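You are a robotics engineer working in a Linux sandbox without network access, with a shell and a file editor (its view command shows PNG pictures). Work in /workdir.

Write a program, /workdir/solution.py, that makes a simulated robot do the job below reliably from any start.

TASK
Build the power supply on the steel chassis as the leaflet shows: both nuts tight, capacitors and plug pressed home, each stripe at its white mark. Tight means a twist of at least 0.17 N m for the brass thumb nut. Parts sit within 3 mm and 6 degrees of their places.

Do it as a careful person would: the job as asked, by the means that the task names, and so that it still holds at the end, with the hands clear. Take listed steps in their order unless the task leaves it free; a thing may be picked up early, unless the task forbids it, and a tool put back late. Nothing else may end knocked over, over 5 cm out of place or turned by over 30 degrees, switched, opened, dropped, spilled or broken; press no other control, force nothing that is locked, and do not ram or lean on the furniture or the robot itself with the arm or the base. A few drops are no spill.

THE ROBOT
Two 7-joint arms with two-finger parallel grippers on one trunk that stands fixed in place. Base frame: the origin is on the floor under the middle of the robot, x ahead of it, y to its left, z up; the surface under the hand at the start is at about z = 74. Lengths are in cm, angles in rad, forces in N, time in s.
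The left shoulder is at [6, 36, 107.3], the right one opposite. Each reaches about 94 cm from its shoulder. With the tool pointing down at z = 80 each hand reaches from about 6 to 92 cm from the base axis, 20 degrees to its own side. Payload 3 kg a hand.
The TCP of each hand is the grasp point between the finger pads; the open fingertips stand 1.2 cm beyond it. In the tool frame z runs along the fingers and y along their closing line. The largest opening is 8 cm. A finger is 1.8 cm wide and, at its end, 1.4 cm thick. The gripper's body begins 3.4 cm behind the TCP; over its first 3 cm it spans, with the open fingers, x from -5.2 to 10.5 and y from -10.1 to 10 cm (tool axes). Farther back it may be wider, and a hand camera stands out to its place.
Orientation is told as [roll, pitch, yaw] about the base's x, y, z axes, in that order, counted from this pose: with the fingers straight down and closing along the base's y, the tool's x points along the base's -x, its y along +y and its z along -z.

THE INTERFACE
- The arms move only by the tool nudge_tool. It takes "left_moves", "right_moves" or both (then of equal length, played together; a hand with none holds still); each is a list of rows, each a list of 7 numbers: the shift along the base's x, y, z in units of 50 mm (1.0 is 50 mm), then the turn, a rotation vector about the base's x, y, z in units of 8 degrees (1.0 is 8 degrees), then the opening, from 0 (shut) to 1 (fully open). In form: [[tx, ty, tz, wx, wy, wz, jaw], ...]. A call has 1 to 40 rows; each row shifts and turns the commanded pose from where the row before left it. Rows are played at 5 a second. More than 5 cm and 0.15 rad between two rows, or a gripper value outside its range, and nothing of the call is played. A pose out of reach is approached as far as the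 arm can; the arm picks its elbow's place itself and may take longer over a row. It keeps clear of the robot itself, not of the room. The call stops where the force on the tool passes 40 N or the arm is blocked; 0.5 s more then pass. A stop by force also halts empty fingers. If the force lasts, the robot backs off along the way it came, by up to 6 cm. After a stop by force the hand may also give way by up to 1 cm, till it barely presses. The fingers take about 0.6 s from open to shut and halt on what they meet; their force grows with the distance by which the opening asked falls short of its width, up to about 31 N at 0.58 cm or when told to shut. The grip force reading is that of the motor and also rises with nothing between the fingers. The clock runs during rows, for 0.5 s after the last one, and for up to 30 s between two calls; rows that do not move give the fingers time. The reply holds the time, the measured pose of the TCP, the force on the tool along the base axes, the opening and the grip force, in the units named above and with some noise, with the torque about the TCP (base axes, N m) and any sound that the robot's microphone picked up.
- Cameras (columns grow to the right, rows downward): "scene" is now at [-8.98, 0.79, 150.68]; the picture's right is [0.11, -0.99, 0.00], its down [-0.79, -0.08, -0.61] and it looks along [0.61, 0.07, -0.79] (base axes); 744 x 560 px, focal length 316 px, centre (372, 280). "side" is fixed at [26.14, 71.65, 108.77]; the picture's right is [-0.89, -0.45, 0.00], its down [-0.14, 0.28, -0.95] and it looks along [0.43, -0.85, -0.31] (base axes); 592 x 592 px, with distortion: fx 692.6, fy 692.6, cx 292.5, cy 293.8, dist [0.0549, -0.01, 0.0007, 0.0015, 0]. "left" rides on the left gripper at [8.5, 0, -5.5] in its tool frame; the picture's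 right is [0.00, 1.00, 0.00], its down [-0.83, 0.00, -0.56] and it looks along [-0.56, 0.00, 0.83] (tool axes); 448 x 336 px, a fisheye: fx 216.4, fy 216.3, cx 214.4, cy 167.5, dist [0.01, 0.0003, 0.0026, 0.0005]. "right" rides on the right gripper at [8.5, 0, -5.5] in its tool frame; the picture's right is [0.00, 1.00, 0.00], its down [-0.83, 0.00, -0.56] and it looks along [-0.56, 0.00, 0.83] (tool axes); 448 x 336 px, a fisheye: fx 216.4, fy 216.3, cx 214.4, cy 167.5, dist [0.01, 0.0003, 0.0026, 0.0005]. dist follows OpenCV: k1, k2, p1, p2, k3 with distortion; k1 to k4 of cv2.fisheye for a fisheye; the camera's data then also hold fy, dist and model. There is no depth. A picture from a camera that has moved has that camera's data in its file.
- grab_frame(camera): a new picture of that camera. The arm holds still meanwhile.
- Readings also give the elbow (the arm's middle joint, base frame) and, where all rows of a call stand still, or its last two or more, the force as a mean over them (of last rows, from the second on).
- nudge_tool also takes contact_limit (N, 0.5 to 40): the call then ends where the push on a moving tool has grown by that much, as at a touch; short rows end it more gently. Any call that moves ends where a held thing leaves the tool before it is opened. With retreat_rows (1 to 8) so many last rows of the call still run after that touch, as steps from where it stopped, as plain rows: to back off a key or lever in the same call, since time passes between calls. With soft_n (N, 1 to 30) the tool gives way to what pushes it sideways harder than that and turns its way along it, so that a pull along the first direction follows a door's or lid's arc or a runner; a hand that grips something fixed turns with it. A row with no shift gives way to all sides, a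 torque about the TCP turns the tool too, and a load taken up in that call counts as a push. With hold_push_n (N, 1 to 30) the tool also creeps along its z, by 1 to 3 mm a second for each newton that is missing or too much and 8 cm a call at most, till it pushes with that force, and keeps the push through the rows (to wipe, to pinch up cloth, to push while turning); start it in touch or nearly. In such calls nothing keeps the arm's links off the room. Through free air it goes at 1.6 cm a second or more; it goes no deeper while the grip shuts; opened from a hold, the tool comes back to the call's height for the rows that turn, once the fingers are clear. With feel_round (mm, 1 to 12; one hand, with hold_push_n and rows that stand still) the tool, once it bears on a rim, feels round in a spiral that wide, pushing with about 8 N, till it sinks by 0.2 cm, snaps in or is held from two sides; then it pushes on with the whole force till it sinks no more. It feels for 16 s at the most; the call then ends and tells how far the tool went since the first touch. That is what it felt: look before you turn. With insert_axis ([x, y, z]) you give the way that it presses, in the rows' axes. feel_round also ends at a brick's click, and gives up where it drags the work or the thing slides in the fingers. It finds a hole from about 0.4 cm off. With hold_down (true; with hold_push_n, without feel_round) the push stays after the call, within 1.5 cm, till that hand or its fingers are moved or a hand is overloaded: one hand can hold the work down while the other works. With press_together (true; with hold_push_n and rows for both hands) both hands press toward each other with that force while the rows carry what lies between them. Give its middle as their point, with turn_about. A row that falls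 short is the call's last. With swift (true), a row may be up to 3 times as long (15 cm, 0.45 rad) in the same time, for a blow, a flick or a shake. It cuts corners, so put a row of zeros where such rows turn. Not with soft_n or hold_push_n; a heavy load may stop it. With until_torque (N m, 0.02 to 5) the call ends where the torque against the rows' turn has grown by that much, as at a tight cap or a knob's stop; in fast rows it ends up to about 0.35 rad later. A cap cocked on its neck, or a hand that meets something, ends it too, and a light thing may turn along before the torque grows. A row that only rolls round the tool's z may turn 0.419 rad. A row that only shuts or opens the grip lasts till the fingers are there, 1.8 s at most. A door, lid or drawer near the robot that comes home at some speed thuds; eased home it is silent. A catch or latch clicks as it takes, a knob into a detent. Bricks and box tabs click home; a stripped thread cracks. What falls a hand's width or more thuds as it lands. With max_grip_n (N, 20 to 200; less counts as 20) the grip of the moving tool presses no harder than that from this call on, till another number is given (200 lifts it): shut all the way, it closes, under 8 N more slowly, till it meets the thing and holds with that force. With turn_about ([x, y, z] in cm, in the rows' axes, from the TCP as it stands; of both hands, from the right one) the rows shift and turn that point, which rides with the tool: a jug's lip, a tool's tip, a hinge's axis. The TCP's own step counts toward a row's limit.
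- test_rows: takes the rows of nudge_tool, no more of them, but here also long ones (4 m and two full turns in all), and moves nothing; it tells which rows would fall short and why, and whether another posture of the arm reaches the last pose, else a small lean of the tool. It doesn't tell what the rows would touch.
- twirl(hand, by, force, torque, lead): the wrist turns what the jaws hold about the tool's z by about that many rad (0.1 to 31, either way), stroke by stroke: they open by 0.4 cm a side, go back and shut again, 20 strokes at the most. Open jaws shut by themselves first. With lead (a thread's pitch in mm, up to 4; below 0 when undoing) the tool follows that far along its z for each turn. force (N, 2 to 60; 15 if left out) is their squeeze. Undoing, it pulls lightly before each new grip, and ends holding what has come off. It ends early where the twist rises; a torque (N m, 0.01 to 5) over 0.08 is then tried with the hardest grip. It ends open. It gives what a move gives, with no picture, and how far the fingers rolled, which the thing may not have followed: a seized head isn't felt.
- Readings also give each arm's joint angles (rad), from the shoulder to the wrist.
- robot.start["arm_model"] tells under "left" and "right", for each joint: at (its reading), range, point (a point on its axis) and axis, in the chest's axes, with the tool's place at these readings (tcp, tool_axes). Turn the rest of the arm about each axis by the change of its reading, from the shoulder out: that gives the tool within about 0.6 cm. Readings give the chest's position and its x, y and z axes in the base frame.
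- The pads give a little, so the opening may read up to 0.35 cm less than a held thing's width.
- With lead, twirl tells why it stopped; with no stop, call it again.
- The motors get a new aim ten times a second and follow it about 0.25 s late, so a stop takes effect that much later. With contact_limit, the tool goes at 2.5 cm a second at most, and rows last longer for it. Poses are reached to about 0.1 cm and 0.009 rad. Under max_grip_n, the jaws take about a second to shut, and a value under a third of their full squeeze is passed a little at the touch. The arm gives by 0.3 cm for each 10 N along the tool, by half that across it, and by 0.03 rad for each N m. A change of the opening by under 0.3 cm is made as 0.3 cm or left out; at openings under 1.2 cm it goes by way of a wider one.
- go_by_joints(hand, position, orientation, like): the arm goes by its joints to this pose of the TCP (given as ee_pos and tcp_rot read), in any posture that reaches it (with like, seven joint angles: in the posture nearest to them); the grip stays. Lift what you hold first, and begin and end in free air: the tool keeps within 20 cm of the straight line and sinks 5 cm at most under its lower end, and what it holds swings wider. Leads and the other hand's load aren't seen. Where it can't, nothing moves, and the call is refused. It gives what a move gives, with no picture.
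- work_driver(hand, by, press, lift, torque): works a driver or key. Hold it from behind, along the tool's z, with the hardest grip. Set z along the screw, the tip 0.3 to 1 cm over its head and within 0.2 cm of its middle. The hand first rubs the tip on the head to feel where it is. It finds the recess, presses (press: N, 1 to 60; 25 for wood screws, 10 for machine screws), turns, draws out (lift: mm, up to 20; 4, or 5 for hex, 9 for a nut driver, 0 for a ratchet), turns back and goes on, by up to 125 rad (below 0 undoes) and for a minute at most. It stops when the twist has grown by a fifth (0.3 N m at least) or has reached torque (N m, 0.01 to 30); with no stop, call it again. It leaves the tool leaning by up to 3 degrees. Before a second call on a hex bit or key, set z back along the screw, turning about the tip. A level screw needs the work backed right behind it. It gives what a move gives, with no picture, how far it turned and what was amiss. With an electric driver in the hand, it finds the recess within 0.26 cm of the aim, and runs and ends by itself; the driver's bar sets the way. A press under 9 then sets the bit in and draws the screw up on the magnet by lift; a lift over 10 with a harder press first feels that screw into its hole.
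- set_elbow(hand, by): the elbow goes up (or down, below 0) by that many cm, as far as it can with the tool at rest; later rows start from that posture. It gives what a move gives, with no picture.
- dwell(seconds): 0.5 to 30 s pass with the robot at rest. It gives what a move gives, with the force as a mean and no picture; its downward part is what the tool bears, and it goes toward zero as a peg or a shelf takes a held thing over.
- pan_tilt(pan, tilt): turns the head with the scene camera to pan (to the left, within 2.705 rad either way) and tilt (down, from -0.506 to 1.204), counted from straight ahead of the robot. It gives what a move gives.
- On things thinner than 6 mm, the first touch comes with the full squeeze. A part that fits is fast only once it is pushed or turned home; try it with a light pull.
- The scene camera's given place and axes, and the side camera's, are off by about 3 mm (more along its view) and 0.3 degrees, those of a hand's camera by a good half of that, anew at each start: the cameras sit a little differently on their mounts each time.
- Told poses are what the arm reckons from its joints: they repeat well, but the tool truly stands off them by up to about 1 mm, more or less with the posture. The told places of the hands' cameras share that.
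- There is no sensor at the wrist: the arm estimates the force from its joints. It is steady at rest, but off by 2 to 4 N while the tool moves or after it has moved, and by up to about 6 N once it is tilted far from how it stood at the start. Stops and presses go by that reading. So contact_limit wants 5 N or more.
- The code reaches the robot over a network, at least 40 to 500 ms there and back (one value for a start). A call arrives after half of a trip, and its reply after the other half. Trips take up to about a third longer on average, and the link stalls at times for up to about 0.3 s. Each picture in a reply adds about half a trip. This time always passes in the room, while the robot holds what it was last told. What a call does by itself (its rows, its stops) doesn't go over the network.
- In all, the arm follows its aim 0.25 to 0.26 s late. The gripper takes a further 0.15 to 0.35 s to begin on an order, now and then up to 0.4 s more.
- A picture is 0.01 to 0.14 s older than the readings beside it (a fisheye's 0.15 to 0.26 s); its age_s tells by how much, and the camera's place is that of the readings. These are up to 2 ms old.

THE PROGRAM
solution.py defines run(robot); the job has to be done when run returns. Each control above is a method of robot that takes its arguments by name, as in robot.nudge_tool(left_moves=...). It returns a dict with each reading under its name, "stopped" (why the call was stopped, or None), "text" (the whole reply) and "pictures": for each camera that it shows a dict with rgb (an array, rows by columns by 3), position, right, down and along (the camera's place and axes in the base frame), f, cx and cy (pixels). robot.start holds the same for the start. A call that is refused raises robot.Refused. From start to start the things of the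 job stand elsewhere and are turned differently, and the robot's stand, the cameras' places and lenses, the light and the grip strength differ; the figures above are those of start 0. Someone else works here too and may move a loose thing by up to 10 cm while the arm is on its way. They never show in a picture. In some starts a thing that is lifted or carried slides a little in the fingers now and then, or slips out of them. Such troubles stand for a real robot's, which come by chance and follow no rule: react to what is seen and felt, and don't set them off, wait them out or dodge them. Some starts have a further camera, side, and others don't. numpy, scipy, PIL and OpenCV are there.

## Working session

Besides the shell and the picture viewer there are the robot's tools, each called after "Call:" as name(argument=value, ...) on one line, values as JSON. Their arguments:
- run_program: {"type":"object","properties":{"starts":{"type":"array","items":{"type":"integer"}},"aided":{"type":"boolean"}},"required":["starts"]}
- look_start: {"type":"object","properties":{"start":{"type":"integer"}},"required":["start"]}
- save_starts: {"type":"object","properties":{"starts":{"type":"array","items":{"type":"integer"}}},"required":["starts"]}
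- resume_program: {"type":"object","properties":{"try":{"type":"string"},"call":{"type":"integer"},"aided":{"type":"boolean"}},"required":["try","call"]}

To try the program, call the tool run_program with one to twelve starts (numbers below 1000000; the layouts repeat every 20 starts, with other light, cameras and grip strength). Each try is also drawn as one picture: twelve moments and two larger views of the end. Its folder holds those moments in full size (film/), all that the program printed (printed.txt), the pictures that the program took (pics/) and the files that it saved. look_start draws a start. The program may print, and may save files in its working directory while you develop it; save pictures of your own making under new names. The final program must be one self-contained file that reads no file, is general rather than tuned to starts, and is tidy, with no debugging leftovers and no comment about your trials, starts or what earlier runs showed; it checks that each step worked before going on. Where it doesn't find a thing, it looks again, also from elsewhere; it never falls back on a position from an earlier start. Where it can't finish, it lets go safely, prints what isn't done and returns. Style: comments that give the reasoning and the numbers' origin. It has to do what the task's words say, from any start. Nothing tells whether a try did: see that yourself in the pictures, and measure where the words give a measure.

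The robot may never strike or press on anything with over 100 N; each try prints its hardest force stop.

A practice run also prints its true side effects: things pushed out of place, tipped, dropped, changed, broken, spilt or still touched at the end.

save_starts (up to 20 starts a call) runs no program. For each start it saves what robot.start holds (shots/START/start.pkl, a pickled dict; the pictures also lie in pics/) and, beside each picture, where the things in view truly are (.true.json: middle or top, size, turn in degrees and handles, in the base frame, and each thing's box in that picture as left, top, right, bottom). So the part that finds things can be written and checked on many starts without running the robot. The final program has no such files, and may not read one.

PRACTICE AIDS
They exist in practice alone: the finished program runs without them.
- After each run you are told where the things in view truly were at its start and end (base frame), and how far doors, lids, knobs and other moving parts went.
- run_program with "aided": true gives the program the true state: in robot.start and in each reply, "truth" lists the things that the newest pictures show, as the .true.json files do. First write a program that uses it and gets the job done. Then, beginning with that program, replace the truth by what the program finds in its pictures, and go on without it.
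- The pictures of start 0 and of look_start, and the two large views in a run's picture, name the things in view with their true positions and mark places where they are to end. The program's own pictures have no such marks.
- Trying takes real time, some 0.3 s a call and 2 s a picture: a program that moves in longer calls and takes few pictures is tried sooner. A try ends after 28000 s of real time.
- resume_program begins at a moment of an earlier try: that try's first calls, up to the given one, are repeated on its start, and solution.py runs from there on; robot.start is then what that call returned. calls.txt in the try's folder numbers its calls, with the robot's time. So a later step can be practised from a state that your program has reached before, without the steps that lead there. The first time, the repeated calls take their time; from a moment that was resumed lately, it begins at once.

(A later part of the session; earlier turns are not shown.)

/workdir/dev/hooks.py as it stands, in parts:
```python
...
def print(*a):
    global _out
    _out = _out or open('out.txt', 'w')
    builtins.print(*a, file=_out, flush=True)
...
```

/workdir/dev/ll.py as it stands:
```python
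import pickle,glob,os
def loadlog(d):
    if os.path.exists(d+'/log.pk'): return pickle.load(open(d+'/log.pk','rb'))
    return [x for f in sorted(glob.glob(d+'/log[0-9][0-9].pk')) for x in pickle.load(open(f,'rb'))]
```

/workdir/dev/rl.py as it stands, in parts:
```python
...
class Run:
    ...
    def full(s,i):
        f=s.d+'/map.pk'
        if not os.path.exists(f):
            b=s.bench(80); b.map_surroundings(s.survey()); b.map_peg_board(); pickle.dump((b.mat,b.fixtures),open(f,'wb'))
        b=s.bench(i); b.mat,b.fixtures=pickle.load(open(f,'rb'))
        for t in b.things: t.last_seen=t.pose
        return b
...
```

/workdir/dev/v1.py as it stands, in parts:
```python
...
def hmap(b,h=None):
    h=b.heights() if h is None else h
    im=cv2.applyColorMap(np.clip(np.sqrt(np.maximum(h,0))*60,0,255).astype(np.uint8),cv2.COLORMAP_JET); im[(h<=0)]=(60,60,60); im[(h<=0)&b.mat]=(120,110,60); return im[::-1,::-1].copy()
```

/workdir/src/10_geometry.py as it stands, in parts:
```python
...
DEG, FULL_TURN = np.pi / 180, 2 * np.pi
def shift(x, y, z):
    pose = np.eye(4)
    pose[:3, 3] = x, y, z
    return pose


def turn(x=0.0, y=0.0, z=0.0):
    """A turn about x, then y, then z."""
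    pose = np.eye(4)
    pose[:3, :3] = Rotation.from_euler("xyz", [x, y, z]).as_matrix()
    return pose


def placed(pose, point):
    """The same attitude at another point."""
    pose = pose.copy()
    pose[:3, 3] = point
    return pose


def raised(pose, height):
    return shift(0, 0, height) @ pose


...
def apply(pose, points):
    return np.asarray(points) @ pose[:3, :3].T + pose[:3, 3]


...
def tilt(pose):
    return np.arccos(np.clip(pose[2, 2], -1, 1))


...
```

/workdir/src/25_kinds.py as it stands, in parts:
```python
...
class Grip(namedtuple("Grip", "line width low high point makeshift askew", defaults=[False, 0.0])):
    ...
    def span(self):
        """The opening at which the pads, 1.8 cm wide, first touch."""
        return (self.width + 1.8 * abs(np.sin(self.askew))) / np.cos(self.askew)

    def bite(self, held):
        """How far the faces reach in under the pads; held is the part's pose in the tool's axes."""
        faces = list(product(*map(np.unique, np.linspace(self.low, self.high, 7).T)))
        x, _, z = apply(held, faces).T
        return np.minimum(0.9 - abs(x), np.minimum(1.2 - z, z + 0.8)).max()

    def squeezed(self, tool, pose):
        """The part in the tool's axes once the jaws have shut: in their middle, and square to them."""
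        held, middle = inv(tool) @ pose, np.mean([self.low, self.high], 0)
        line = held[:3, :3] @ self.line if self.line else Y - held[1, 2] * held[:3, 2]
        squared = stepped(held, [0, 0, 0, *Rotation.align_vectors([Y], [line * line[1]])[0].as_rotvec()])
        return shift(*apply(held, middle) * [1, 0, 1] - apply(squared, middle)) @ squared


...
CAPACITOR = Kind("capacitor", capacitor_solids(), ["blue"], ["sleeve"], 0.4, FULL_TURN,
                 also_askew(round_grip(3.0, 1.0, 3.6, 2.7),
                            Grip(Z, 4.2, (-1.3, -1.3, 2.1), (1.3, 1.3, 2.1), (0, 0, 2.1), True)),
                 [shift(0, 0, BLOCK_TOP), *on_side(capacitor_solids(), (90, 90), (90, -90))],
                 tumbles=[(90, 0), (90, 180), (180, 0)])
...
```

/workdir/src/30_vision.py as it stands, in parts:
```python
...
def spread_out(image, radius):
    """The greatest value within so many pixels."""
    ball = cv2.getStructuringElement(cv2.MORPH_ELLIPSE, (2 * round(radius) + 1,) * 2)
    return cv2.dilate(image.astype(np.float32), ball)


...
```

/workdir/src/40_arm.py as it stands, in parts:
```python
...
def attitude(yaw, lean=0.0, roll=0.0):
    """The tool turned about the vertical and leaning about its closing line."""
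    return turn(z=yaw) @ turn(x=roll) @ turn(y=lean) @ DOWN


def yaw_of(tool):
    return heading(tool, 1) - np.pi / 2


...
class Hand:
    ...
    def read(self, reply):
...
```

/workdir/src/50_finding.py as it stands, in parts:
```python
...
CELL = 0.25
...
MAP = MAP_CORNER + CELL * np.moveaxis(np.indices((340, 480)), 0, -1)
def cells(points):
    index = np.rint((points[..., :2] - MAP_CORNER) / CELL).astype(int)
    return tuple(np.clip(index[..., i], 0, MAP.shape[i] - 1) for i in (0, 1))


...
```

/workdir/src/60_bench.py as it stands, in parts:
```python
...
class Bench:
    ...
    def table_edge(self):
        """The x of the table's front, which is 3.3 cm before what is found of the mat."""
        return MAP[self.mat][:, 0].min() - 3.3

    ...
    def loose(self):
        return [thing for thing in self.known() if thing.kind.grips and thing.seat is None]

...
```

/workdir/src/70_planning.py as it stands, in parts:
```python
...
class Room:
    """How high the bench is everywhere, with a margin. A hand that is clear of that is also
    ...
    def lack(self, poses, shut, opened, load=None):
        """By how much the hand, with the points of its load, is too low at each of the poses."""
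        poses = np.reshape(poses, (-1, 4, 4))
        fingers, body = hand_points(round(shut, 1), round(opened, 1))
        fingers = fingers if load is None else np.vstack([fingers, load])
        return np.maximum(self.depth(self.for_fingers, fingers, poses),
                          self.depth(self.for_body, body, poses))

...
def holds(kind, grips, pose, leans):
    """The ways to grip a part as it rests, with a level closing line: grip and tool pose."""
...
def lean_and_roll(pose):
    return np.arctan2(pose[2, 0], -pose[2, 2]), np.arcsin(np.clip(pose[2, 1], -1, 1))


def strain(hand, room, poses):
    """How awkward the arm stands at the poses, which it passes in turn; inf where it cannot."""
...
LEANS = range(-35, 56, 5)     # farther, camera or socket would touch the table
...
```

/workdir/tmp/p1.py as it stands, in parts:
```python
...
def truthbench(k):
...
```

```bash
cd /workdir && cat src/40_arm.py src/60_bench.py
```

```text
# ---------------------------------------------------------------------------- the arms

EMPTY = 0.1     # jaws that are shut on nothing read less than this
TABLE = 74.0    # about; each hand measures it in its own reckoning when its camera is calibrated
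TABLE_DEPTH = 60        # from its front to the wall
WRIST = 0, 0, -25, 1    # in the tool's axes
HULL = np.vstack([corners(solid) for solid in body_solids()])


def attitude(yaw, lean=0.0, roll=0.0):
    """The tool turned about the vertical and leaning about its closing line."""
    return turn(z=yaw) @ turn(x=roll) @ turn(y=lean) @ DOWN


def yaw_of(tool):
    return heading(tool, 1) - np.pi / 2


class Chain:
    """An arm's joints, to foresee how it will stand at a pose."""

    def __init__(self, start, side):
        model = start["arm_model"][side]
        chest = raised(shift(*start["chest position"]), -TABLE)
        chest[:3, :3] = np.transpose(start["chest axes"])
        self.rest, self.limits = np.array(model["at"]), np.array(model["range"])
        self.points = apply(chest, model["point"])
        self.axes = model["axis"] @ chest[:3, :3].T
        tool = shift(*model["tcp"])
        tool[:3, :3] = Rotation.from_matrix(np.transpose(model["tool_axes"])).as_matrix()
        self.tool = chest @ tool
        self.joints, self.wall = self.rest, np.inf

    def forward(self, joints):
        """The tool's pose, and a point on each joint with its axis."""
        turns = Rotation.from_rotvec(self.axes * (joints - self.rest)[:, None]).as_matrix()
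        moved, points, axes = np.eye(4), [], []
        for point, axis, rotation in zip(self.points, self.axes, turns):
            points.append(apply(moved, point))
            axes.append(moved[:3, :3] @ axis)
            moved[:3, :3] = moved[:3, :3] @ rotation
            moved[:3, 3] = points[-1] - moved[:3, :3] @ point
        return moved @ self.tool, np.array(points), np.array(axes)

    def follow(self, joints, poses):
        """The joints after passing through the poses with the least motion, or None."""
        scale = np.array([0.03] * 3 + [1] * 3)      # a radian counts as much as a link's length
        for pose in [*poses, *poses[-1:] * 4]:
            tool, points, axes = self.forward(joints)
            miss = scale * difference(pose, tool)
            effect = scale * np.hstack([np.cross(axes, tool[:3, 3] - points), axes])
            joints = joints + effect @ np.linalg.solve(effect.T @ effect + 1e-3 * np.eye(6), miss)
        return joints if norm(miss) < 0.01 else None

    def slack(self, joints):
        """The yaw that would bring the last joint to the middle of its range."""
        return (self.limits[6].mean() - joints[6]) * np.sign(self.axes[6, 2])

    def middle_yaw(self, pose):
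        """The tool's yaw at this place that has the last joint in the middle of its range."""
        def bearing(tool):
            x, y, _ = tool[:3, 3] - self.points[0]
            return np.arctan2(y, x)
        return wrap(yaw_of(self.tool)) + bearing(pose) - bearing(self.tool) + self.slack(self.rest)

    def coordinates(self, pose):
        """Place, yaw, lean and roll. The yaw is counted so that it never passes the wrist's stops;
        half a turn off the middle, it counts to the side to which the wrist is wound now."""
        yaw, roll, lean = Rotation.from_matrix((pose @ DOWN)[:3, :3]).as_euler("ZXY")
        middle = self.middle_yaw(pose) - 0.15 * self.slack(self.joints)
        return np.r_[pose[:3, 3], middle + wrap(yaw - middle), lean, roll]

    def line(self, start, end, stride, swing=0.13):
        """Poses from start to end, at most stride cm and swing rad apart. The way bows out where
        the wrist would pass within 32 cm of the shoulder, for from 24 cm the elbow folds no farther;
        and it keeps the hand 3 cm off the wall, even if it then ends short."""
        start, end = self.coordinates(start), self.coordinates(end)
        count = max(norm((end - start)[:3]) / stride, norm((end - start)[3:]) / swing, 1)
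        while True:
            poses = np.array([placed(attitude(*step[3:]), step[:3])
                              for step in np.linspace(start, end, int(np.ceil(count)) + 1)])
            wrists = (poses @ WRIST)[:, :2] - self.points[0, :2]
            reach = norm(wrists, axis=1)
            poses[:, :2, 3] += wrists * np.maximum(min(32, reach[0], reach[-1]) / reach - 1, 0)[:, None]
            overshoot = poses[:, 0, 3] + (poses[:, 0, :3] @ HULL.T).max(1) + 3 - self.wall
            poses[:, 0, 3] -= np.maximum(overshoot - max(overshoot[0], 0), 0)
            excess = norm(np.diff(poses[:, :3, 3], axis=0), axis=1).max() / stride
            if excess < 1.01:
                return list(poses[1:])
            count *= excess


class Setback(Exception):
    """A step went wrong in a way that a new look and another try may mend."""


class OutOfReach(Setback):
    """A setback that another posture of the arm may mend."""

    def __init__(self):
        super().__init__("the arm fell short")


class Mishap(Setback):
    """A setback by which things near the hand may have been moved."""


class Hand:
    """One arm with its gripper and camera."""

    ROW_UNITS = np.array([5] * 3 + [8 * DEG] * 3)

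    def __init__(self, robot, side):
        self.robot, self.side, self.table = robot, side, TABLE
        self.chain = Chain(robot.start, side)
        # Its load; that part's pose in the tool's axes; a view, and that pose, as it was gripped.
        self.part = self.held = self.as_gripped = None
        self.read(robot.start)
        self.jaw = FULL_OPENING
        self.mount = inv(raised(self.pose, TABLE)) @ told_camera(robot.start["pictures"][side])
        self.parked = False

    def read(self, reply):
        position, angles, self.force, self.moment, self.chain.joints = (
            np.array(reply[f"{self.side}_{name}"])
            for name in ("ee_pos", "tcp_rot", "wrist_force", "moment", "joint angles"))
        self.pose = raised(shift(*position), -self.table) @ turn(*angles) @ DOWN
        self.opening = reply[f"{self.side}_width"]
        self.reply = reply
        if self.part:
            self.part.pose = self.pose @ self.held
        return reply["stopped"] or ""

    def play(self, poses, **options):
        """Pass through the poses, a row for each. Tells whether it stopped early."""
        for first in range(0, len(poses), 40):
            way = [self.pose, *poses[first:first + 40]]
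            rows = [[*(difference(b, a) / self.ROW_UNITS).round(5).tolist(), self.jaw / FULL_OPENING]
                    for a, b in zip(way, way[1:])]
            stopped = self.read(self.robot.nudge_tool(**{f"{self.side}_moves": rows}, **options))
            if self.part and (self.opening < EMPTY or "left the tool" in stopped):
                raise Mishap(f"the {self.part.kind.name} slipped out")
            if stopped or not self.is_at(way[-1], 2):
                return bool(stopped)
        return False

    def move(self, *targets, stride=3.0, **options):
        """Go straight from target to target; a last row stands still, so that the arm is at rest."""
        poses = [self.pose]
        for target in targets:
            poses += self.chain.line(poses[-1], target, stride)
        return self.play(poses[1:] + poses[-1:], **options)

    def stand(self, rows=2, **options):
        return self.play([self.pose] * rows, **options)

    def set_jaws(self, opening):
        self.jaw = min(float(opening), FULL_OPENING)
        self.stand(3)

    def rest(self, seconds):
        self.read(self.robot.dwell(seconds=seconds))

    def look(self):
        """A picture is up to 0.26 s older than the readings, so the arm has to rest first."""
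        self.rest(0.5)
        picture = self.robot.grab_frame(camera=self.side)["pictures"][self.side]
        return View(picture, self.side, self.pose, self.mount, self.opening)

    def is_at(self, target, within=0.5):
        miss = difference(target, self.pose)
        return norm(miss[:3]) < within and norm(miss[3:]) < 0.06

    def approach(self, target):
        """A slow move near things, which has to arrive; it would stop at a touch."""
        touched = all(self.move(target, stride=0.45, contact_limit=10) for _ in range(2))
        if not self.is_at(target):
            raise Mishap("the hand met something") if touched else OutOfReach()

    def settle(self, target, within=0.035):
        """The joints stick and leave the tool up to 1 mm off: shift it sideways till it is there."""
        for _ in range(5):
            miss = difference(target, self.pose)[:2]
            if norm(miss) < within:
                break
            self.play([shift(*0.85 * miss, 0) @ self.pose])

    def lower(self, height, stride=0.15, limit=6):
        """Straight down till a touch. The force reading drifts on the way, so a stop counts only
        if a second one comes at the same place. Gives how far above the height it ends."""
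        stopped = False
        for _ in range(3):
            start = self.pose
            drop = start[2, 3] - height
            steps = np.linspace(0, -drop, int(abs(drop) / stride) + 2)[1:]
            if stopped:     # it may bear on something already
                steps = np.r_[np.arange(-0.06, max(-drop, -0.31), -0.06), steps[steps < -0.35], -drop]
            stopped = self.play([raised(start, step) for step in steps], contact_limit=limit)
            if not stopped or start[2, 3] - self.pose[2, 3] < 0.1 or self.pose[2, 3] < height + 0.1:
                break
        return self.pose[2, 3] - height

    def feel(self, width, push):
        """Press down and feel round, in a spiral so many mm wide, for the way in."""
        self.stand(5, hold_push_n=push, feel_round=width, insert_axis=[0, 0, -1])

    def twirl(self, angle):
        """Run a nut down its M5 thread, whose pitch is 0.8 mm. Tells whether it came to a stop."""
        stopped = self.read(self.robot.twirl(hand=self.side, by=angle, torque=0.25, lead=0.8))
        self.jaw = self.opening
        return bool(stopped)

    def wring(self):
        """Turn a nut on with the full grip, up to 0.3 N m, near which the pads slip. Gives the twist.

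        The joints' friction adds about 0.1 N m to the reading, so that is first read with open
        jaws; and a reading scatters by 0.05 N m, so three in a row are averaged.
        """
        def twist():
            self.play([self.pose @ turn(z=angle) for angle in (0.025, 0.05)])
            return self.moment[2]

        self.move(self.pose @ turn(z=-1.1))
        idle = np.mean([twist() for _ in range(7)][2:])
        self.set_jaws(0)
        twists = []
        while len(twists) < 6 or len(twists) < 13 and np.mean(twists[-3:]) < 0.3:
            twists.append(twist() - idle)
        trace("wring", idle, np.array(twists))
        return np.convolve(twists, np.ones(3) / 3, "valid").max()

    def raise_elbow(self):
        """Turns of the tool let the arm's plane tip to the side, where reach and clearance are
        unknown. Tells whether that had to be mended."""
        tipped = abs(np.sin(self.chain.joints[1:3]).prod()) > 0.22
        if tipped:
            self.read(self.robot.set_elbow(hand=self.side, by=30))
        return tipped

    def unwind(self, pose):
        """Go by the joints to a pose with the tool down, into the posture that the plans foresee."""
        like = self.chain.follow(self.chain.rest, self.chain.line(self.chain.tool, pose, 5))
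        self.read(self.robot.go_by_joints(
            hand=self.side, position=raised(pose, self.table)[:3, 3].tolist(), orientation=[0, 0, 0],
            like=(self.chain.rest if like is None else like).tolist()))


# ---------------------------------------------------------------------------- the bench

class Thing:
    """One piece of the kit. Its pose is None while it is not known, its seat till it is fitted;
    bound_for is where it was last being taken, stopovers where it has been laid on the way;
    failures are the moves with it that went wrong."""

    def __init__(self, kind):
        self.kind, self.failures, self.stopovers = kind, [], []
        self.pressed = self.misfit = False
        self.pose = self.last_seen = self.bound_for = self.seat = None

    def peg(self):
        """A loose disc up in the air lies on a peg of the peg board: that peg and its share of board."""
        on_peg = self.kind in DISCS and abs(self.pose[2, 3] - PEG_TOP) < 0.55 and self.bound_for is None
        return [rod("board", 3.5, (-PEG_TOP, -1)), rod("peg", 1.2, (-1, 0))] if on_peg else []


def over_plate(pose):
    """Whether a pose in the chassis's axes is over its steel plate."""
    return (abs(pose[:2, 3] - PLATE_MIDDLE) < PLATE_HALF).all()


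CONVINCING, SURE = 0.55, 0.7    # true sightings mostly score over 0.8, look-alikes under 0.5


class Bench:
    """Where everything is."""

    def __init__(self):
        # In the order of the search: what is found no longer misleads the search for the rest.
        self.things = [Thing(kind) for kind in (
            CHASSIS, TRANSFORMER, CAPACITOR, CAPACITOR, PLUG, RUBBER_DISC, RUBBER_DISC,
            STEEL_DISC, BLOCK, SINK, NUT, NUT, RECTIFIER)]
        self.chassis, self.block = (self.of_kind(kind)[0] for kind in (CHASSIS, BLOCK))
        self.fixtures = np.zeros(MAP.shape[:2], np.float32)
        self.mat = np.ones(MAP.shape[:2], bool)

    def table_edge(self):
        """The x of the table's front, which is 3.3 cm before what is found of the mat."""
        return MAP[self.mat][:, 0].min() - 3.3

    def of_kind(self, kind):
        return [thing for thing in self.things if thing.kind is kind]

    def known(self, but=None):
        return [thing for thing in self.things if thing.pose is not None and thing is not but]

    def lost(self):
        return [thing for thing in self.things if thing.pose is None]

    def loose(self):
        return [thing for thing in self.known() if thing.kind.grips and thing.seat is None]

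    def note(self, thing, pose):
        """Take down a new pose, or None for a lost thing. What is on the chassis goes with it."""
        if thing is self.chassis and pose is not None:
            for part in self.things:
                if part.seat is not None:
                    part.pose = pose @ part.seat
                elif part in self.loose() and over_plate(inv(thing.last_seen) @ part.pose):
                    part.pose = at_height(pose, 0) @ inv(at_height(thing.last_seen, 0)) @ part.pose
        thing.pose, thing.last_seen = pose, thing.pose if pose is None else pose

    def map_surroundings(self, views):
        """Find the mat, and the tall things by it: the leaflet and a neighbour's test rig."""
        self.mat = biggest_patch(cv2.blur(from_above(views, "mat", 0), (9, 9)) > 0.9)
        if not self.mat.any():
            raise Setback("the mat was not found")
        # The rig begins with a blue supply, 10 cm high on a base; no part of the kit shows 50 cm2
        # of blue. Meters stand on its outer side, and a leaflet of their own behind them.
        blue = from_above(views, "blue", 1.5) * (MAP[..., 0] < self.table_edge() + 53)
        supply = MAP[biggest_patch(cv2.blur(blue, (7, 7)) > 0.5)]
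        if len(supply) * CELL ** 2 > 50:
            outward = np.array([1, np.sign(supply[:, 1].mean())])
            x, y = np.moveaxis(MAP * outward - (supply * outward).min(0) + 0.5, -1, 0)
            self.fixtures = np.clip((x - 8) * LEAFLET_SLOPE, 12, 27) * (x > 0) * (y > 0)
        near_mat = spread_out(self.mat, 10 / CELL) > 0
        foot = find_leaflet(views, near_mat & (MAP[..., 0] > self.table_edge() + 18))
        if foot is None:
            raise Setback("the leaflet was not found")
        x, y = np.moveaxis((MAP - foot[:2, 3]) @ foot[:2, :2], -1, 0)
        sheet = np.clip(x * LEAFLET_SLOPE, 0, 27) * (abs(y) < LEAFLET_HALF_WIDTH + 0.7)
        self.fixtures = np.maximum(self.fixtures, sheet).astype(np.float32)
        return foot

    def search(self, views, things, fallen=False, least=SURE):
        """Look for lost things in these views; a fallen one may lie any way, on other things."""
        # Things are laid out on the mat or just off it, and may be moved by up to 10 cm.
        allowed = (spread_out(self.mat, 14 / CELL) > 0) & (self.fixtures < 3) & (MAP[..., 0] > self.table_edge() - 1)
        heights, unexplained = self.heights(), [copy(view) for view in views]

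        def take_out(thing):
            for view in unexplained:
                view.hide(thing.kind.solids + thing.peg(), thing.pose)

        def staged(thing, pose):
            return [self.staged(view, thing, pose) for view in best_views(views, thing.kind, pose)]

        def possible(seen):
            """It is neither sunk into the table, nor just its twin once more."""
            return seen and apply(seen.pose, corners(seen.kind.solids[0]))[:, 2].min() > -0.5 < seen.pose[2, 3] and all(
                norm(difference(seen.pose, twin.pose)[:3]) > 1.2 for twin in self.known() if twin.kind is seen.kind)

        for thing in self.known():
            if thing not in (self.chassis, self.block):
                take_out(thing)
        for thing in things:
            kind, choices = thing.kind, [(thing.kind.rests, allowed)]
            if fallen:
                lying = [np.eye(4), *(rest for rest in kind.rests if tilt(rest) > 1), *kind.tumbles]
                choices += [([raised(rest, z) for rest in lying], allowed & (spread_out(abs(heights - z) < 0.5, 4) > 0))
                            for z in (0, PLATE_TOP, BOARD_TOP, 4, 5.2)]
            found = [identify(kind, guesses, unexplained) for rests, where in choices
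                     for guesses in likely_places(kind, rests, unexplained, where, 6)]
            found += [identify(kind, [pose], staged(thing, pose))
                      for pose in (thing.last_seen, thing.bound_for) if pose is not None]
            found = sorted(filter(possible, found), key=lambda seen: -seen.score)
            if fallen and kind.grips:
                found = [leaning(seen, staged(thing, seen.pose))
                         for seen in distinct(found)[:3] if seen.score > 0.5 * found[0].score]
            best = best_of(filter(possible, found))
            if best and best.score > least:
                self.note(thing, best.pose)
                take_out(thing)
            trace("search", thing, found)

    def map_peg_board(self):
        """Each disc that was found on its peg tells a square of the board, in line with the others."""
        discs = [thing for thing in self.known() if thing.peg()]
        for disc in discs:
            x, y = max((difference(other.pose, disc.pose)[:2] for other in discs), key=norm)
            pose = shift(*disc.pose[:2, 3], PEG_TOP) @ turn(z=np.arctan2(y, x))
            board, peg = disc.peg()
            stamp(self.fixtures, [board._replace(round=False), peg], pose)

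    def heights(self, but=None):
        heights = self.fixtures.copy()
        for thing in self.known(but):
            stamp(heights, thing.kind.solids, thing.pose)
        return heights

    def grounded(self, thing):
        """The thing's pose, at just the height of what it rests on if it is near that."""
        if thing in (self.chassis, self.block):
            return raised(thing.pose, -thing.pose[2, 3])
        points = apply(thing.pose, thing.kind.points)
        foot = thing.pose[2, 3] if tilt(thing.pose) < 0.1 else points[:, 2].min()    # pins go in holes
        gaps = self.heights(but=thing)[cells(points)] - foot
        gap = gaps[abs(gaps).argmin()]
        return raised(thing.pose, gap if abs(gap) < 0.6 else 0)

    def staged(self, view, thing, pose):
        """The view with the other things as its scenery, less the pixels where they hide this one."""
        own = view.faces_and_depth(thing.kind.solids, pose)[1]
        view, nearest = copy(view), np.full_like(own, 1e3)
        for number, other in enumerate(self.known(thing)):
            faces, depth = view.faces_and_depth(other.kind.solids, other.pose)
            view.scenery = np.where(depth < nearest, -faces - 100 * number, view.scenery)
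            view.alike = np.where(depth < nearest, thing.kind.colour in other.kind.colours, view.alike)
            nearest = np.minimum(nearest, depth)
        view.covered = spread_out((nearest < own - 0.4) & (own < 1e3), 2) > 0
        return view.within(~view.covered)

    def accept(self, thing, pose, convincing):
        self.note(thing, pose if convincing else None)
        if not convincing:
            raise Setback(f"the {thing.kind.name} is not where it was")
        return pose

    def measure_base(self, base, view, **options):
        """Bring the pose of the chassis or the block up to date; what stands on it has moved along."""
        guess = at_height(base.pose, 0)
        self.note(base, fit_outline(base.kind, guess, self.staged(view, base, guess)))
        if apart(base.pose, guess) > 0.3:
            self.note(base, fit_outline(base.kind, base.pose, self.staged(view, base, base.pose)))
        found = fit_print(base.kind, [base.pose, guess], self.staged(view, base, base.pose), **options)
        trace("base", base, found.pose, found.share, difference(found.pose, guess))
        self.accept(base, shift(*found.pose[:2, 3], 0) @ turn(z=heading(found.pose)), found.share > 0.4)
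        return found

    def measure(self, part, views, guesses, rise=0.0, tip=0.0):
        """Bring the pose of a part up to date. If it is not there, it counts as lost."""
        kind, views = part.kind, [self.staged(view, part, guesses[0]) for view in views]
        if kind.leans(guesses[0]):
            rise, tip = max(rise, 0.1), max(tip, 0.05)
        found = best_of(sighting(kind, guess, views, rise, tip) for guess in guesses)
        if kind.period == FULL_TURN or found.score < 0.8:      # a keyed part is tried every way round
            turned = identify(kind, guesses, views, rise)
            turned = turned and sighting(kind, turned.pose, views, rise, tip)
            # A lying capacitor may show neither lid nor pins; then it stays the way round that it was.
            if turned and turned.score > found.score * (1.2 if can_roll(kind, found.pose) else 1):
                found = turned
        pose = nearest_alike(found.pose, guesses[0], kind.period)
        gone = shown_share(views[-1], kind, pose) > 0.4 and overlap(kind, pose, views[-1:])[0] < 0.2
        trace("part", part, pose, found.overlap, overlap(kind, pose, views[-1:])[0], found.score, difference(pose, guesses[0]))
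        return self.accept(part, pose, found.score > CONVINCING and not gone)
```

```bash
cd /workdir && cat tmp/q2.py; cat tmp/p1.py; cat tmp/pall.sh; cat dev/rl.py; cat dev/mk.sh; cat dev/ed.py
```

```text
exec(open('/workdir/dev/rl.py').read())
import time
for d,i in (('031_start1219',690),('031_start1219',800),('028_start79',460)):
    R=Run('runs/'+d); b=R.full(i); hands=R.hands()
    for h in hands: h.chain.wall=b.table_edge()+60
    part=max(b.of_kind(CAPACITOR),key=lambda t:t.pose[0,3]); seat=steps(b.chassis)[9][1]
    part.pose=b.grounded(part)
    print(d,part.pose[:3,3],heading(part.pose,2)/DEG,hands[1].chain.points[0], hands[1].chain.rest)
    P=Planner(b,hands,part,seat); t=time.time(); pl=P.next_move(part.pose); print(' plan',pl and (pl[0].grip,pl[0].pick[:3,3],yaw_of(pl[0].pick),lean_and_roll(pl[0].pick)),time.time()-t)
    ok=[]
    for grip,pick in holds(CAPACITOR,CAPACITOR.grips,part.pose,LEANS):
        lift=max(P.room.lack(pick,grip.width,grip.span()+0.7)[0],0); pk=raised(pick,lift); bite=grip.bite(grip.squeezed(pk,part.pose))
        if bite>0.2: print('  ',CAPACITOR.grips.index(grip),round(yaw_of(pick)/DEG),round(lean_and_roll(pick)[0]/DEG),round(lift,2),round(bite,2),[round(strain(h,P.room,[raised(pk,5),pk]),1) for h in hands])
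exec(open('/workdir/dev/v1.py').read())
class R: pass
def truthbench(k):
    s=pickle.load(open(f'shots/{k}/start.pkl','rb')); r=R(); r.start=s; T={}
    for f in glob.glob(f'shots/{k}/pics/*.true.json'):
        for t in json.load(open(f))['things']: T[t['name'],tuple(t['centre'])]=t
    b=Bench()
    for t in T.values():
        if t['name'] in KN: [x for x in b.lost() if x.kind is KN[t['name']]][0].pose=tpose(t)
    b.map_peg_board()
    # mat, leaflet, supply from the scene picture
    p=s['pictures']['scene']; P=np.dstack([MAP,np.full(MAP.shape[:2],74.)])-p['position']; c=P@np.array([p['right'],p['down'],p['along']]).T
    im=cv2.remap(blurred(p['rgb'].astype(np.float32),.5),(p['cx']+p['f']*c[...,0]/c[...,2]).astype(np.float32),(p['cy']+p['f']*c[...,1]/c[...,2]).astype(np.float32),1)+1
    w=np.median(im[cells(apply(b.chassis.pose,[[-11,y,0] for y in np.arange(-3,3,.3)]))],0); im/=w; sm=blurred(im,1.5); rg=sm[...,0]/sm[...,1]; bg=sm[...,2]/sm[...,1]
    maps={'mat':(rg<.92)&(rg>.72)&(bg>.92)&(bg<1.2),'blue':(bg>1.2)&(rg<.9),'light':np.log(im[...,1])*1.5,'grey':(abs(rg-1)<.1)}
    globals()['from_above']=lambda v,c,z: maps[c].astype(np.float32)
    fx=b.fixtures; foot=b.map_surroundings([]); b.fixtures=np.maximum(b.fixtures,fx)
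    hands=[Hand(r,'left'),Hand(r,'right')]
    for h in hands: h.parked=True; h.chain.wall=b.table_edge()+60
    return b,hands,foot,T
def simulate(b,hands):
    out=[]
    S=steps(b.chassis); pre=[(t,S[-1 if t.kind is PLUG else -2]) for t in b.things if tilt(t.pose)>1]; pre.sort(key=lambda p:p[0].pose[0,3])
    for part,(kind,seat) in [(None,x) for x in S[:8]]+pre+[(None,x) for x in S[8:]]:
        prep=part is not None
        part=part or min([t for t in b.of_kind(kind) if t.seat is None],key=lambda t:tilt(t.pose)); o=kind.name[:3]+':'
        for i in range(5):
            if prep and tilt(part.pose)<.3: break
            pl=Planner(b,hands,part,seat).next_move(part.pose)
            if not pl: o+='FAIL'; break
            m,s=pl; place=m.place; H=inv(place)@m.goal
            for h in hands: h.parked=h is not m.hand
            le=[round(lean_and_roll(x)[0]/DEG) for x in (m.pick,place)]
            o+=m.hand.side[0].upper()+(s.way[0] if s is not seat else '')+(f'{m.goal[0,3]-b.table_edge():.0f}' if s.way=='lay' else '')+(f'{le}' if any(le) else '')+(f"g{kind.grips.index(m.grip)}" if m.grip.makeshift else "")+(f'b{m.grip.bite(H):.1f}' if m.grip.bite(H)<.55 else '')+('n' if m.gap<.5 else '')
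            part.pose=m.goal
            if s is seat: break
        if not prep: part.seat=seat.pose; part.pose=b.chassis.pose@seat.pose
        if len(o)>5: out.append(o)
    return out
if __name__=='__main__':
  ims=[]
  for k in map(int,sys.argv[2:]):
    b,hands,foot,T=truthbench(k); ims.append(hmap(b)); t0=time.time()
    print(k,*simulate(b,hands),round(time.time()-t0))
  tile(ims,5,f'tmp/m{sys.argv[1]}.png')
python3 tmp/p1.py a 0 1 2 3 4 5 6 7 8 9 > tmp/pa.txt 2>&1 & python3 tmp/p1.py b 10 11 12 13 14 15 16 17 18 19 > tmp/pb.txt 2>&1; wait; cat tmp/pa.txt tmp/pb.txt | sed 's/rub:[LR]b0..n* //g; s/ste:[LR]b0..n* //; s/, /,/g; s/\[55,-35\]/+/g; s/\[-35,55\]/-/g'
# offline: views from a run's log
exec(open('/workdir/dev/v1.py').read())
import re
exec(open('/workdir/dev/ll.py').read())
class Run:
    def __init__(s,d):
        s.L=loadlog(d); s.d=d
        st=s.L[0][2]; s.mount={}; s.table={'left':74,'right':74}
        for side in ('left','right'):
            s.mount[side]=inv(s.tool(st,side,0))@told_camera(st['pictures'][side])
        if os.path.exists(d+'/cal.pk'):
            for side,(m,t) in pickle.load(open(d+'/cal.pk','rb')).items(): s.mount[side]=m; s.table[side]=t
    def tool(s,r,side,table): return raised(shift(*r[side+'_ee_pos']),-table)@turn(*r[side+'_tcp_rot'])@DOWN
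    def reading(s,i):
        while 'left_ee_pos' not in s.L[i][2]: i-=1
        return s.L[i][2]
    def side(s,i): return s.L[i][1]['camera']
    def view(s,i):
        side=s.side(i); r=s.reading(i-1)
        return View(s.L[i][2]['pictures'][side],side,s.tool(r,side,s.table[side]),s.mount[side],r[side+'_width'])
    def truth(s,i,name):
        while not any(t['name']==name for t in s.L[i][2].get('truth',[]) or []): i-=1
        return [tpose(t) for t in s.L[i][2]['truth'] if t['name']==name]
    def pics(s): return [i for i,l in enumerate(s.L) if l[0]=='grab_frame']
    def bench(s,i):
        b=Bench(); T=[]
        for l in s.L[:i+1]:
            new=l[2].get('truth') or []
            for name in {t['name'] for t in new}:
                n=[t for t in new if t['name']==name]; old=[t for t in T if t['name']==name]; cnt=2 if name in('rubber disc','brass thumb nut','blue capacitor') else 1
                old=sorted(old,key=lambda o:-min(norm(np.subtract(o['centre'],t['centre'])) for t in n))[:cnt-len(n)]
                T=[t for t in T if t['name']!=name]+n+old
        for name,K in KN.items():
            for th,t in zip(b.of_kind(K),[t for t in T if t['name']==name]): th.pose=tpose(t)
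        return b
    def survey(s):
        n=int(re.search(r'#(\d+) search',open(s.d+'/out.txt').read())[1]); return [s.view(i) for i in s.pics() if i<=n]
    def full(s,i):
        f=s.d+'/map.pk'
        if not os.path.exists(f):
            b=s.bench(80); b.map_surroundings(s.survey()); b.map_peg_board(); pickle.dump((b.mat,b.fixtures),open(f,'wb'))
        b=s.bench(i); b.mat,b.fixtures=pickle.load(open(f,'rb'))
        for t in b.things: t.last_seen=t.pose
        return b
    def hands(s):
        class Rb: start=s.L[0][2]
        return Hand(Rb,'left'),Hand(Rb,'right')
#!/bin/bash
# mk.sh "SKIP tuple" : development build
cd /workdir; (cat src/*.py dev/hooks.py dev/tr.py; echo "SKIP = ${1:-()}"; [ -n "$2" ] && cat $2) > solution.py; python3 -c "exec(open('solution.py').read())"
def sub(f,a,b):
    f='/workdir/'+f; s=open(f).read(); assert a in s,(f,a); open(f,'w').write(s.replace(a,b,1))
def cut(f,a,b,new):
    f='/workdir/'+f; s=open(f).read(); i=s.index(a); j=s.index(b,i) if b else len(s); open(f,'w').write(s[:i]+new+s[j:])
```

```bash
cd /workdir && dev/mk.sh && python3 tmp/q2.py 2>&1 | head -70; ls runs/031_start1219 runs/031_start1219/film | head -40; cat dev/v1.py
```

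```text
031_start1219 [ 66.58 -22.89   1.49] -122.99999999999999 [  5.984 -35.988  33.29 ] [ 0.151 -0.216  0.122  2.269  0.029  1.088  0.256]
 plan None 19.277121543884277
031_start1219 [ 69.226 -26.554   1.49 ] 148.0 [  5.984 -35.988  33.29 ] [ 0.151 -0.216  0.122  2.269  0.029  1.088  0.256]
 plan None 18.899099588394165
028_start79 [ 66.58 -22.89   1.49] -122.99999999999999 [  5.994 -35.998  33.3  ] [ 0.317 -0.202  0.11   2.265  0.025  1.077  0.414]
 plan None 12.756950855255127
runs/031_start1219:
cal.pk
calls.txt
film
film.png
log00.pk
log01.pk
log02.pk
log03.pk
log04.pk
log05.pk
map.pk
out.txt
pics
printed.txt
solution.py

runs/031_start1219/film:
00_0s.png
01_37s.png
02_101s.png
03_170s.png
04_238s.png
05_331s.png
06_509s.png
07_880s.png
08_1094s.png
09_1278s.png
10_1617s.png
11_1910s.png
import sys,glob,time,pickle,os,json
os.environ['OMP_NUM_THREADS']='1'; os.environ['OPENBLAS_NUM_THREADS']='1'
sys.path.insert(0,'/workdir/dev')
from ortho import load,truth,tile
for f in sorted(glob.glob('/workdir/src/*.py')): exec(compile(open(f).read(),f,'exec'))
np.set_printoptions(precision=3,suppress=True,linewidth=200)
s=open('/workdir/dev/vis0.py').read(); exec(s[s.index('a=np.arctan2'):])
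def tpose(t):
    n=t['name']; c=np.array(t['centre']); y=t['yaw']*DEG
    if n=='blue capacitor': return shift(*c)@(turn(z=y+np.pi/2)@turn(x=-np.pi/2)@turn(z=np.pi/2) if t['tilt']>45 else turn(z=y+np.pi))@shift(0,0,-1.8)
    if n=='orange terminal plug': return shift(*c)@turn(z=y)@turn(x=t['tilt']*DEG)@turn(z=np.pi)@shift(0,0,-.55)
    return shift(*c[:2],t['foot_top_z'][0])@turn(z=y)
SOL={'steel chassis':chassis_solids(),'rubber disc':disc_solids(2.6),'steel disc':disc_solids(2.4),'ring transformer':transformer_solids(),'finned heat sink':sink_solids(),'square rectifier':rectifier_solids(),'brass thumb nut':nut_solids(),'blue capacitor':capacitor_solids(),'orange terminal plug':plug_solids(),'capacitor block':block_solids()}
KN={'steel chassis':CHASSIS,'capacitor block':BLOCK,'rubber disc':RUBBER_DISC,'steel disc':STEEL_DISC,'ring transformer':TRANSFORMER,'finned heat sink':SINK,'square rectifier':RECTIFIER,'brass thumb nut':NUT,'blue capacitor':CAPACITOR,'orange terminal plug':PLUG}
PAL={'grey':(190,190,190),'mat':(120,110,60),'green':(0,200,0),'blue':(255,0,0),'orange':(0,90,255),'brass':(0,255,255),'wood':(120,160,220),'dark':(0,0,0)}
def classes(v):
    im=np.zeros((336,448,3),np.uint8)
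    for n,c in PAL.items(): im[v.colours[n]]=c
    im[~v.clear]=(90,0,90); return im[::-1,::-1].copy()
def pic(v): return v.rgb[::-1,::-1,::-1].astype(np.uint8).copy()
def trace(*a): pass
_tp=tpose
def tpose(t): return raised(_tp(t),-74)@shift(8*(t['name']=='steel chassis'),0,0)
def oldview(f):
    r,p=load(f); return r,View(p,None,raised(toolof(r),-74),inv(toolof(r))@told_camera(p),r['width'])
def err(K,pose,T):
    n=[k for k,v in KN.items() if v is K][0]
    tt=min((t for t in T if t['name']==n),key=lambda t:apart(tpose(t),pose),default=None)
    if tt is None: return 99,0
    d=difference(pose,tpose(tt))
    return norm(apply(pose,K.middle)-apply(tpose(tt),K.middle)), (abs(wrap(d[5],K.period)) if K.period and tilt(pose)<.1 else np.arccos(np.clip(pose[:3,2]@tpose(tt)[:3,2],-1,1)))/DEG
def hmap(b,h=None):
    h=b.heights() if h is None else h
    im=cv2.applyColorMap(np.clip(np.sqrt(np.maximum(h,0))*60,0,255).astype(np.uint8),cv2.COLORMAP_JET); im[(h<=0)]=(60,60,60); im[(h<=0)&b.mat]=(120,110,60); return im[::-1,::-1].copy()
```

```bash
cd /workdir && cat > tmp/q3.py <<'E'
exec(open('/workdir/dev/rl.py').read())
R=Run('runs/031_start1219'); b=R.full(690)
im=hmap(b); im=cv2.resize(im,None,fx=2,fy=2,interpolation=0)
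sc=R.L[0][2]['pictures']['scene']['rgb'][...,::-1]
print(im.shape,sc.shape,b.table_edge(),MAP[0,0],MAP[-1,-1])
sc=cv2.resize(sc[100:400,200:640],None,fx=2.2,fy=2.2)
W=max(im.shape[1],sc.shape[1]); o=np.zeros((im.shape[0]+sc.shape[0],W,3),np.uint8); o[:im.shape[0],:im.shape[1]]=im; o[im.shape[0]:,:sc.shape[1]]=sc
cv2.imwrite('tmp/m.png',o)
E
python3 tmp/q3.py
```

```text
(680, 960, 3) (560, 744, 3) 24.95 [ 15. -60.] [99.75 59.75]
```

View /workdir/tmp/m.png

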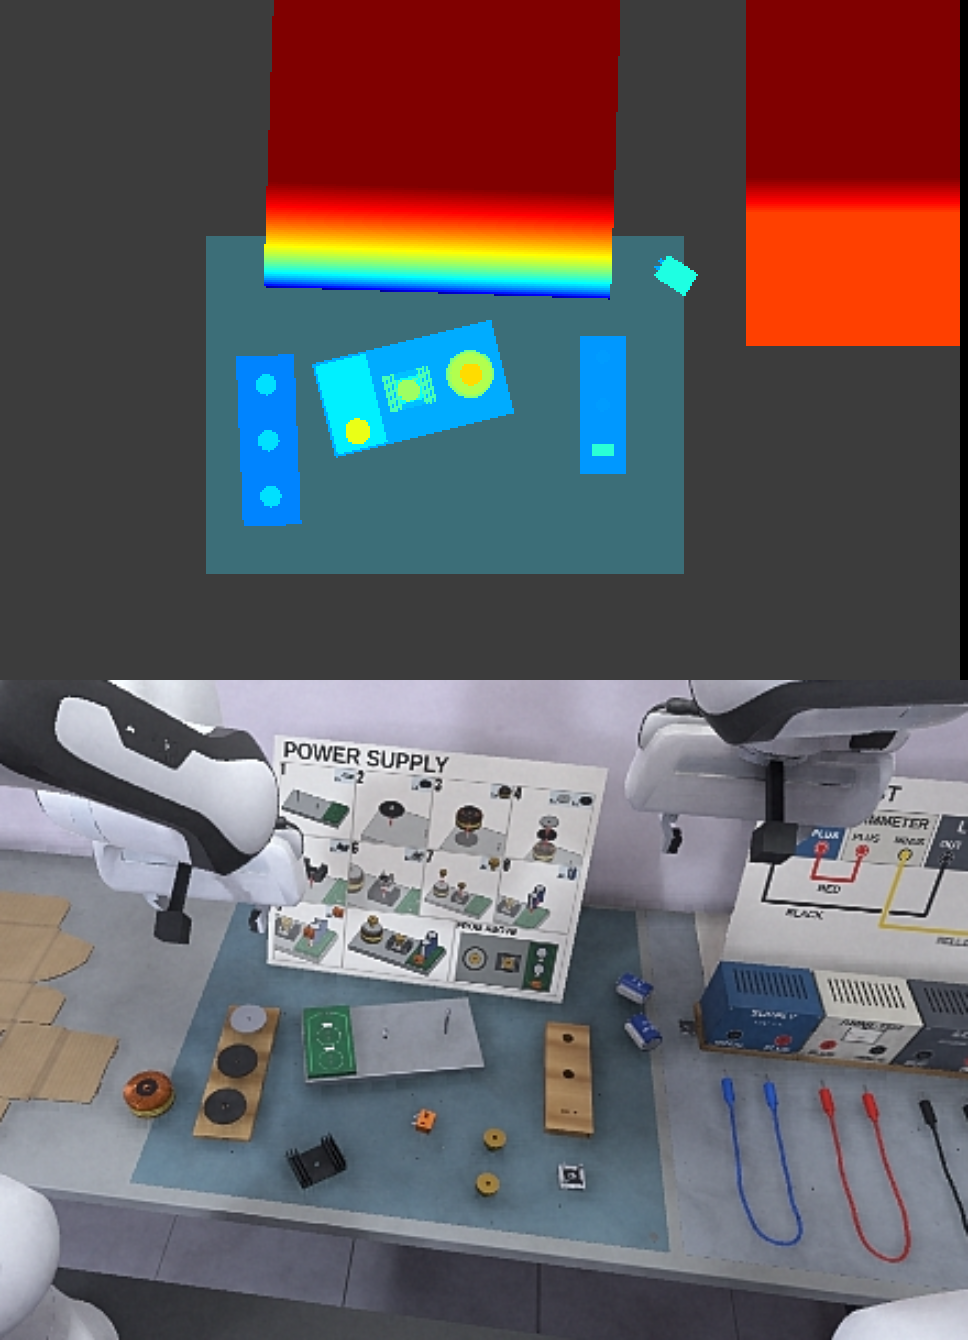

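```bash
cd /workdir && cat > tmp/q4.py <<'E'
import sys; sys.argv=sys.argv[:1]; __name__='x'
exec(open('/workdir/tmp/p1.py').read())
B={}
for k in range(20):
    b,hands,foot,T=truthbench(k)
    tall=(b.fixtures>2.5).astype(np.uint8)
    d=cv2.distanceTransform(1-tall,cv2.DIST_L2,5)*CELL
    out=[]
    for t in b.loose():
        m=apply(t.pose,t.kind.middle); dd=d[cells(m)]
        if dd<11: out.append(f"{t.kind.name[:5]}{'L' if tilt(t.pose)>1 else ''} d{dd:.1f} x{m[0]-b.table_edge():.0f} y{m[1]:.0f}")
    sup=(b.fixtures==12); ys=MAP[sup][:,1] if sup.any() else None
    print(k,f'edge {b.table_edge():.0f} foot {foot[0,3]-b.table_edge():.0f},{foot[1,3]:.0f}', 'sup' , None if ys is None else (round(MAP[sup][:,0].min()-b.table_edge()),ys[abs(ys).argmin()]), 'matx',MAP[b.mat][:,0].max()-b.table_edge(),out)
E
python3 tmp/q4.py; grep -n "LEAFLET" src/50_finding.py | head
```

```text
0 edge 40 foot 38,6 sup (34, np.float64(-35.0)) matx 52.3 ['capacL d8.9 x30 y-27', 'recti d7.0 x33 y7']
1 edge 35 foot 37,0 sup (34, np.float64(-44.75)) matx 58.05 ['steel d10.5 x29 y19']
2 edge 30 foot 37,7 sup (34, np.float64(-34.25)) matx 57.55 ['capacL d10.2 x32 y-22']
3 edge 25 foot 40,8 sup (33, np.float64(-34.75)) matx 57.05 ['capac d9.8 x33 y-13', 'recti d8.2 x34 y16']
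4 edge 25 foot 37,2 sup (33, np.float64(-38.75)) matx 57.3 ['capac d8.3 x31 y-20', 'capacL d9.8 x32 y-29', 'steel d8.2 x30 y24']
5 edge 26 foot 41,0 sup (33, np.float64(-39.75)) matx 58.55 ['recti d7.2 x36 y-8']
6 edge 30 foot 41,5 sup (33, np.float64(-34.25)) matx 57.3 ['heat  d10.0 x32 y-8']
7 edge 36 foot 39,3 sup (34, np.float64(-39.25)) matx 57.55 ['capacL d9.9 x35 y-27', 'recti d7.5 x33 y-10']
8 edge 25 foot 39,6 sup (33, np.float64(-34.25)) matx 57.55 ['recti d10.0 x31 y1']
9 edge 25 foot 39,-4 sup (33, np.float64(-44.25)) matx 57.55 ['capacL d8.2 x35 y-36', 'recti d8.0 x33 y-15']
10 edge 36 foot 38,6 sup (34, np.float64(-40.0)) matx 57.55 []
11 edge 35 foot 41,5 sup (34, np.float64(-34.75)) matx 57.3 ['trans d8.5 x34 y7']
12 edge 30 foot 40,5 sup (33, np.float64(-34.25)) matx 56.8 []
13 edge 31 foot 41,0 sup (33, np.float64(-39.5)) matx 57.55 ['capac d10.0 x32 y-16']
14 edge 35 foot 40,-11 sup (33, np.float64(-39.5)) matx 57.3 ['capacL d10.4 x30 y-29']
15 edge 31 foot 38,13 sup (34, np.float64(-29.75)) matx 57.3 ['capacL d10.9 x31 y-19']
16 edge 35 foot 39,-3 sup (33, np.float64(-38.5)) matx 57.05 ['capac d10.5 x31 y-18']
17 edge 25 foot 37,4 sup (33, np.float64(-44.5)) matx 56.8 ['capacL d10.8 x29 y-34', 'steel d9.5 x29 y19']
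18 edge 25 foot 37,10 sup (33, np.float64(-33.5)) matx 57.05 ['capacL d9.2 x45 y-21', 'capacL d9.0 x28 y-26']
19 edge 25 foot 38,6 sup (33, np.float64(-33.75)) matx 57.05 ['capacL d9.0 x41 y-25', 'capacL d8.5 x33 y-25']
250:LEAFLET_HALF_WIDTH, LEAFLET_SLOPE = 21.0, 26.5 / 19.3
258:    reach = int(LEAFLET_HALF_WIDTH / CELL)
```

```bash
cd /workdir && cat > tmp/q5.py <<'E'
import sys; args=sys.argv[1:]; sys.argv=sys.argv[:1]; __name__='x'
exec(open('/workdir/tmp/p1.py').read())
rng=np.random.default_rng(int(args[0]))
def feas(room,hands,kind,pose,asides=(0,),rolls=(0,),alongs=(0,),askews=(0,-15,15,-30,30),leans=LEANS[1::2]):
    base=[g for g in kind.grips if g.askew==0]
    grips=[g._replace(askew=a*DEG) for g in base for a in (askews if len(kind.grips)>3 else (0,))]
    for aside,roll,along in product(asides,rolls,alongs):
      for grip,pick in holds(kind,grips,pose,leans):
        sp=grip.span()+2*abs(aside)+0.7
        a=aside
        if sp>8:
            a=np.sign(aside)*(7.3-grip.span())/2; sp=8
        pick=pick@shift(0,a,0); pick=shift(*along*np.array([np.cos(yaw_of(pick)),np.sin(yaw_of(pick)),0]))@pick
        pick=placed(attitude(yaw_of(pick),lean_and_roll(pick)[0],roll*DEG),pick[:3,3])
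        lift=max(room.lack(pick,grip.width,sp)[0],0)
        if lift>2.5: continue
        pk=raised(pick,lift); bite=grip.bite(grip.squeezed(pk,pose))
        if bite>=min(0.42, 0.5 * norm(np.subtract(grip.high, grip.low))) and strain(hands[1],room,[raised(pk,5),pk])<np.inf: return 1
    return 0
tot=[]
for k in map(int,args[1:]):
    b,hands,foot,T=truthbench(k)
    d=cv2.distanceTransform(1-(b.fixtures>2.5).astype(np.uint8),cv2.DIST_L2,5)*CELL
    x=MAP[...,0]-b.table_edge()
    ok=(d>7.5)&(d<11)&(x>33)&(x<46)&(MAP[...,1]<foot[1,3]-20)&(spread_out(b.mat,3/CELL)>0)
    pts=MAP[ok]
    if not len(pts): print(k,'none'); continue
    for t in b.loose(): t.pose=None
    room=Room(b); res=[]
    for n in range(24):
        p=pts[rng.integers(len(pts))]; pose=shift(*p,0)@turn(z=rng.uniform(0,7))@CAPACITOR.rests[1]
        r=[feas(room,hands,CAPACITOR,pose)]
        r+= [1]*5 if r[0] else [feas(room,hands,CAPACITOR,pose,**o) for o in (dict(asides=(-1.5,1.5)),dict(rolls=(-12,12)),dict(alongs=(-1,1)),dict(askews=(-40,40,-22,22,-8,8),leans=LEANS),dict(asides=(-1.5,1.5,0),rolls=(-12,0,12)))]
        res.append(r)
    print(k,len(pts)*CELL**2,np.sum(res,0),flush=True); tot+=res
print(np.sum(tot,0),len(tot))
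E
(timeout 550 python3 tmp/q5.py 1 19 18 15 0 6 > tmp/qa.txt 2>&1 &) ; timeout 550 python3 tmp/q5.py 2 9 2 3 8 12 14 > tmp/qb.txt 2>&1; sleep 5; cat tmp/qa.txt tmp/qb.txt
```

```text
19 49.375 [18 19 22 19 20 22]
18 86.9375 [24 24 24 24 24 24]
15 84.75 [24 24 24 24 24 24]
0 69.375 [22 23 24 22 22 24]
6 56.0625 [20 22 22 21 21 23]
[108 112 116 110 111 117] 120
9 60.875 [21 21 21 22 21 21]
2 62.9375 [23 23 23 24 23 24]
3 99.75 [24 24 24 24 24 24]
8 59.625 [18 18 19 20 21 21]
12 62.0 [20 22 21 20 22 23]
14 none
[106 108 108 110 111 113] 120
```

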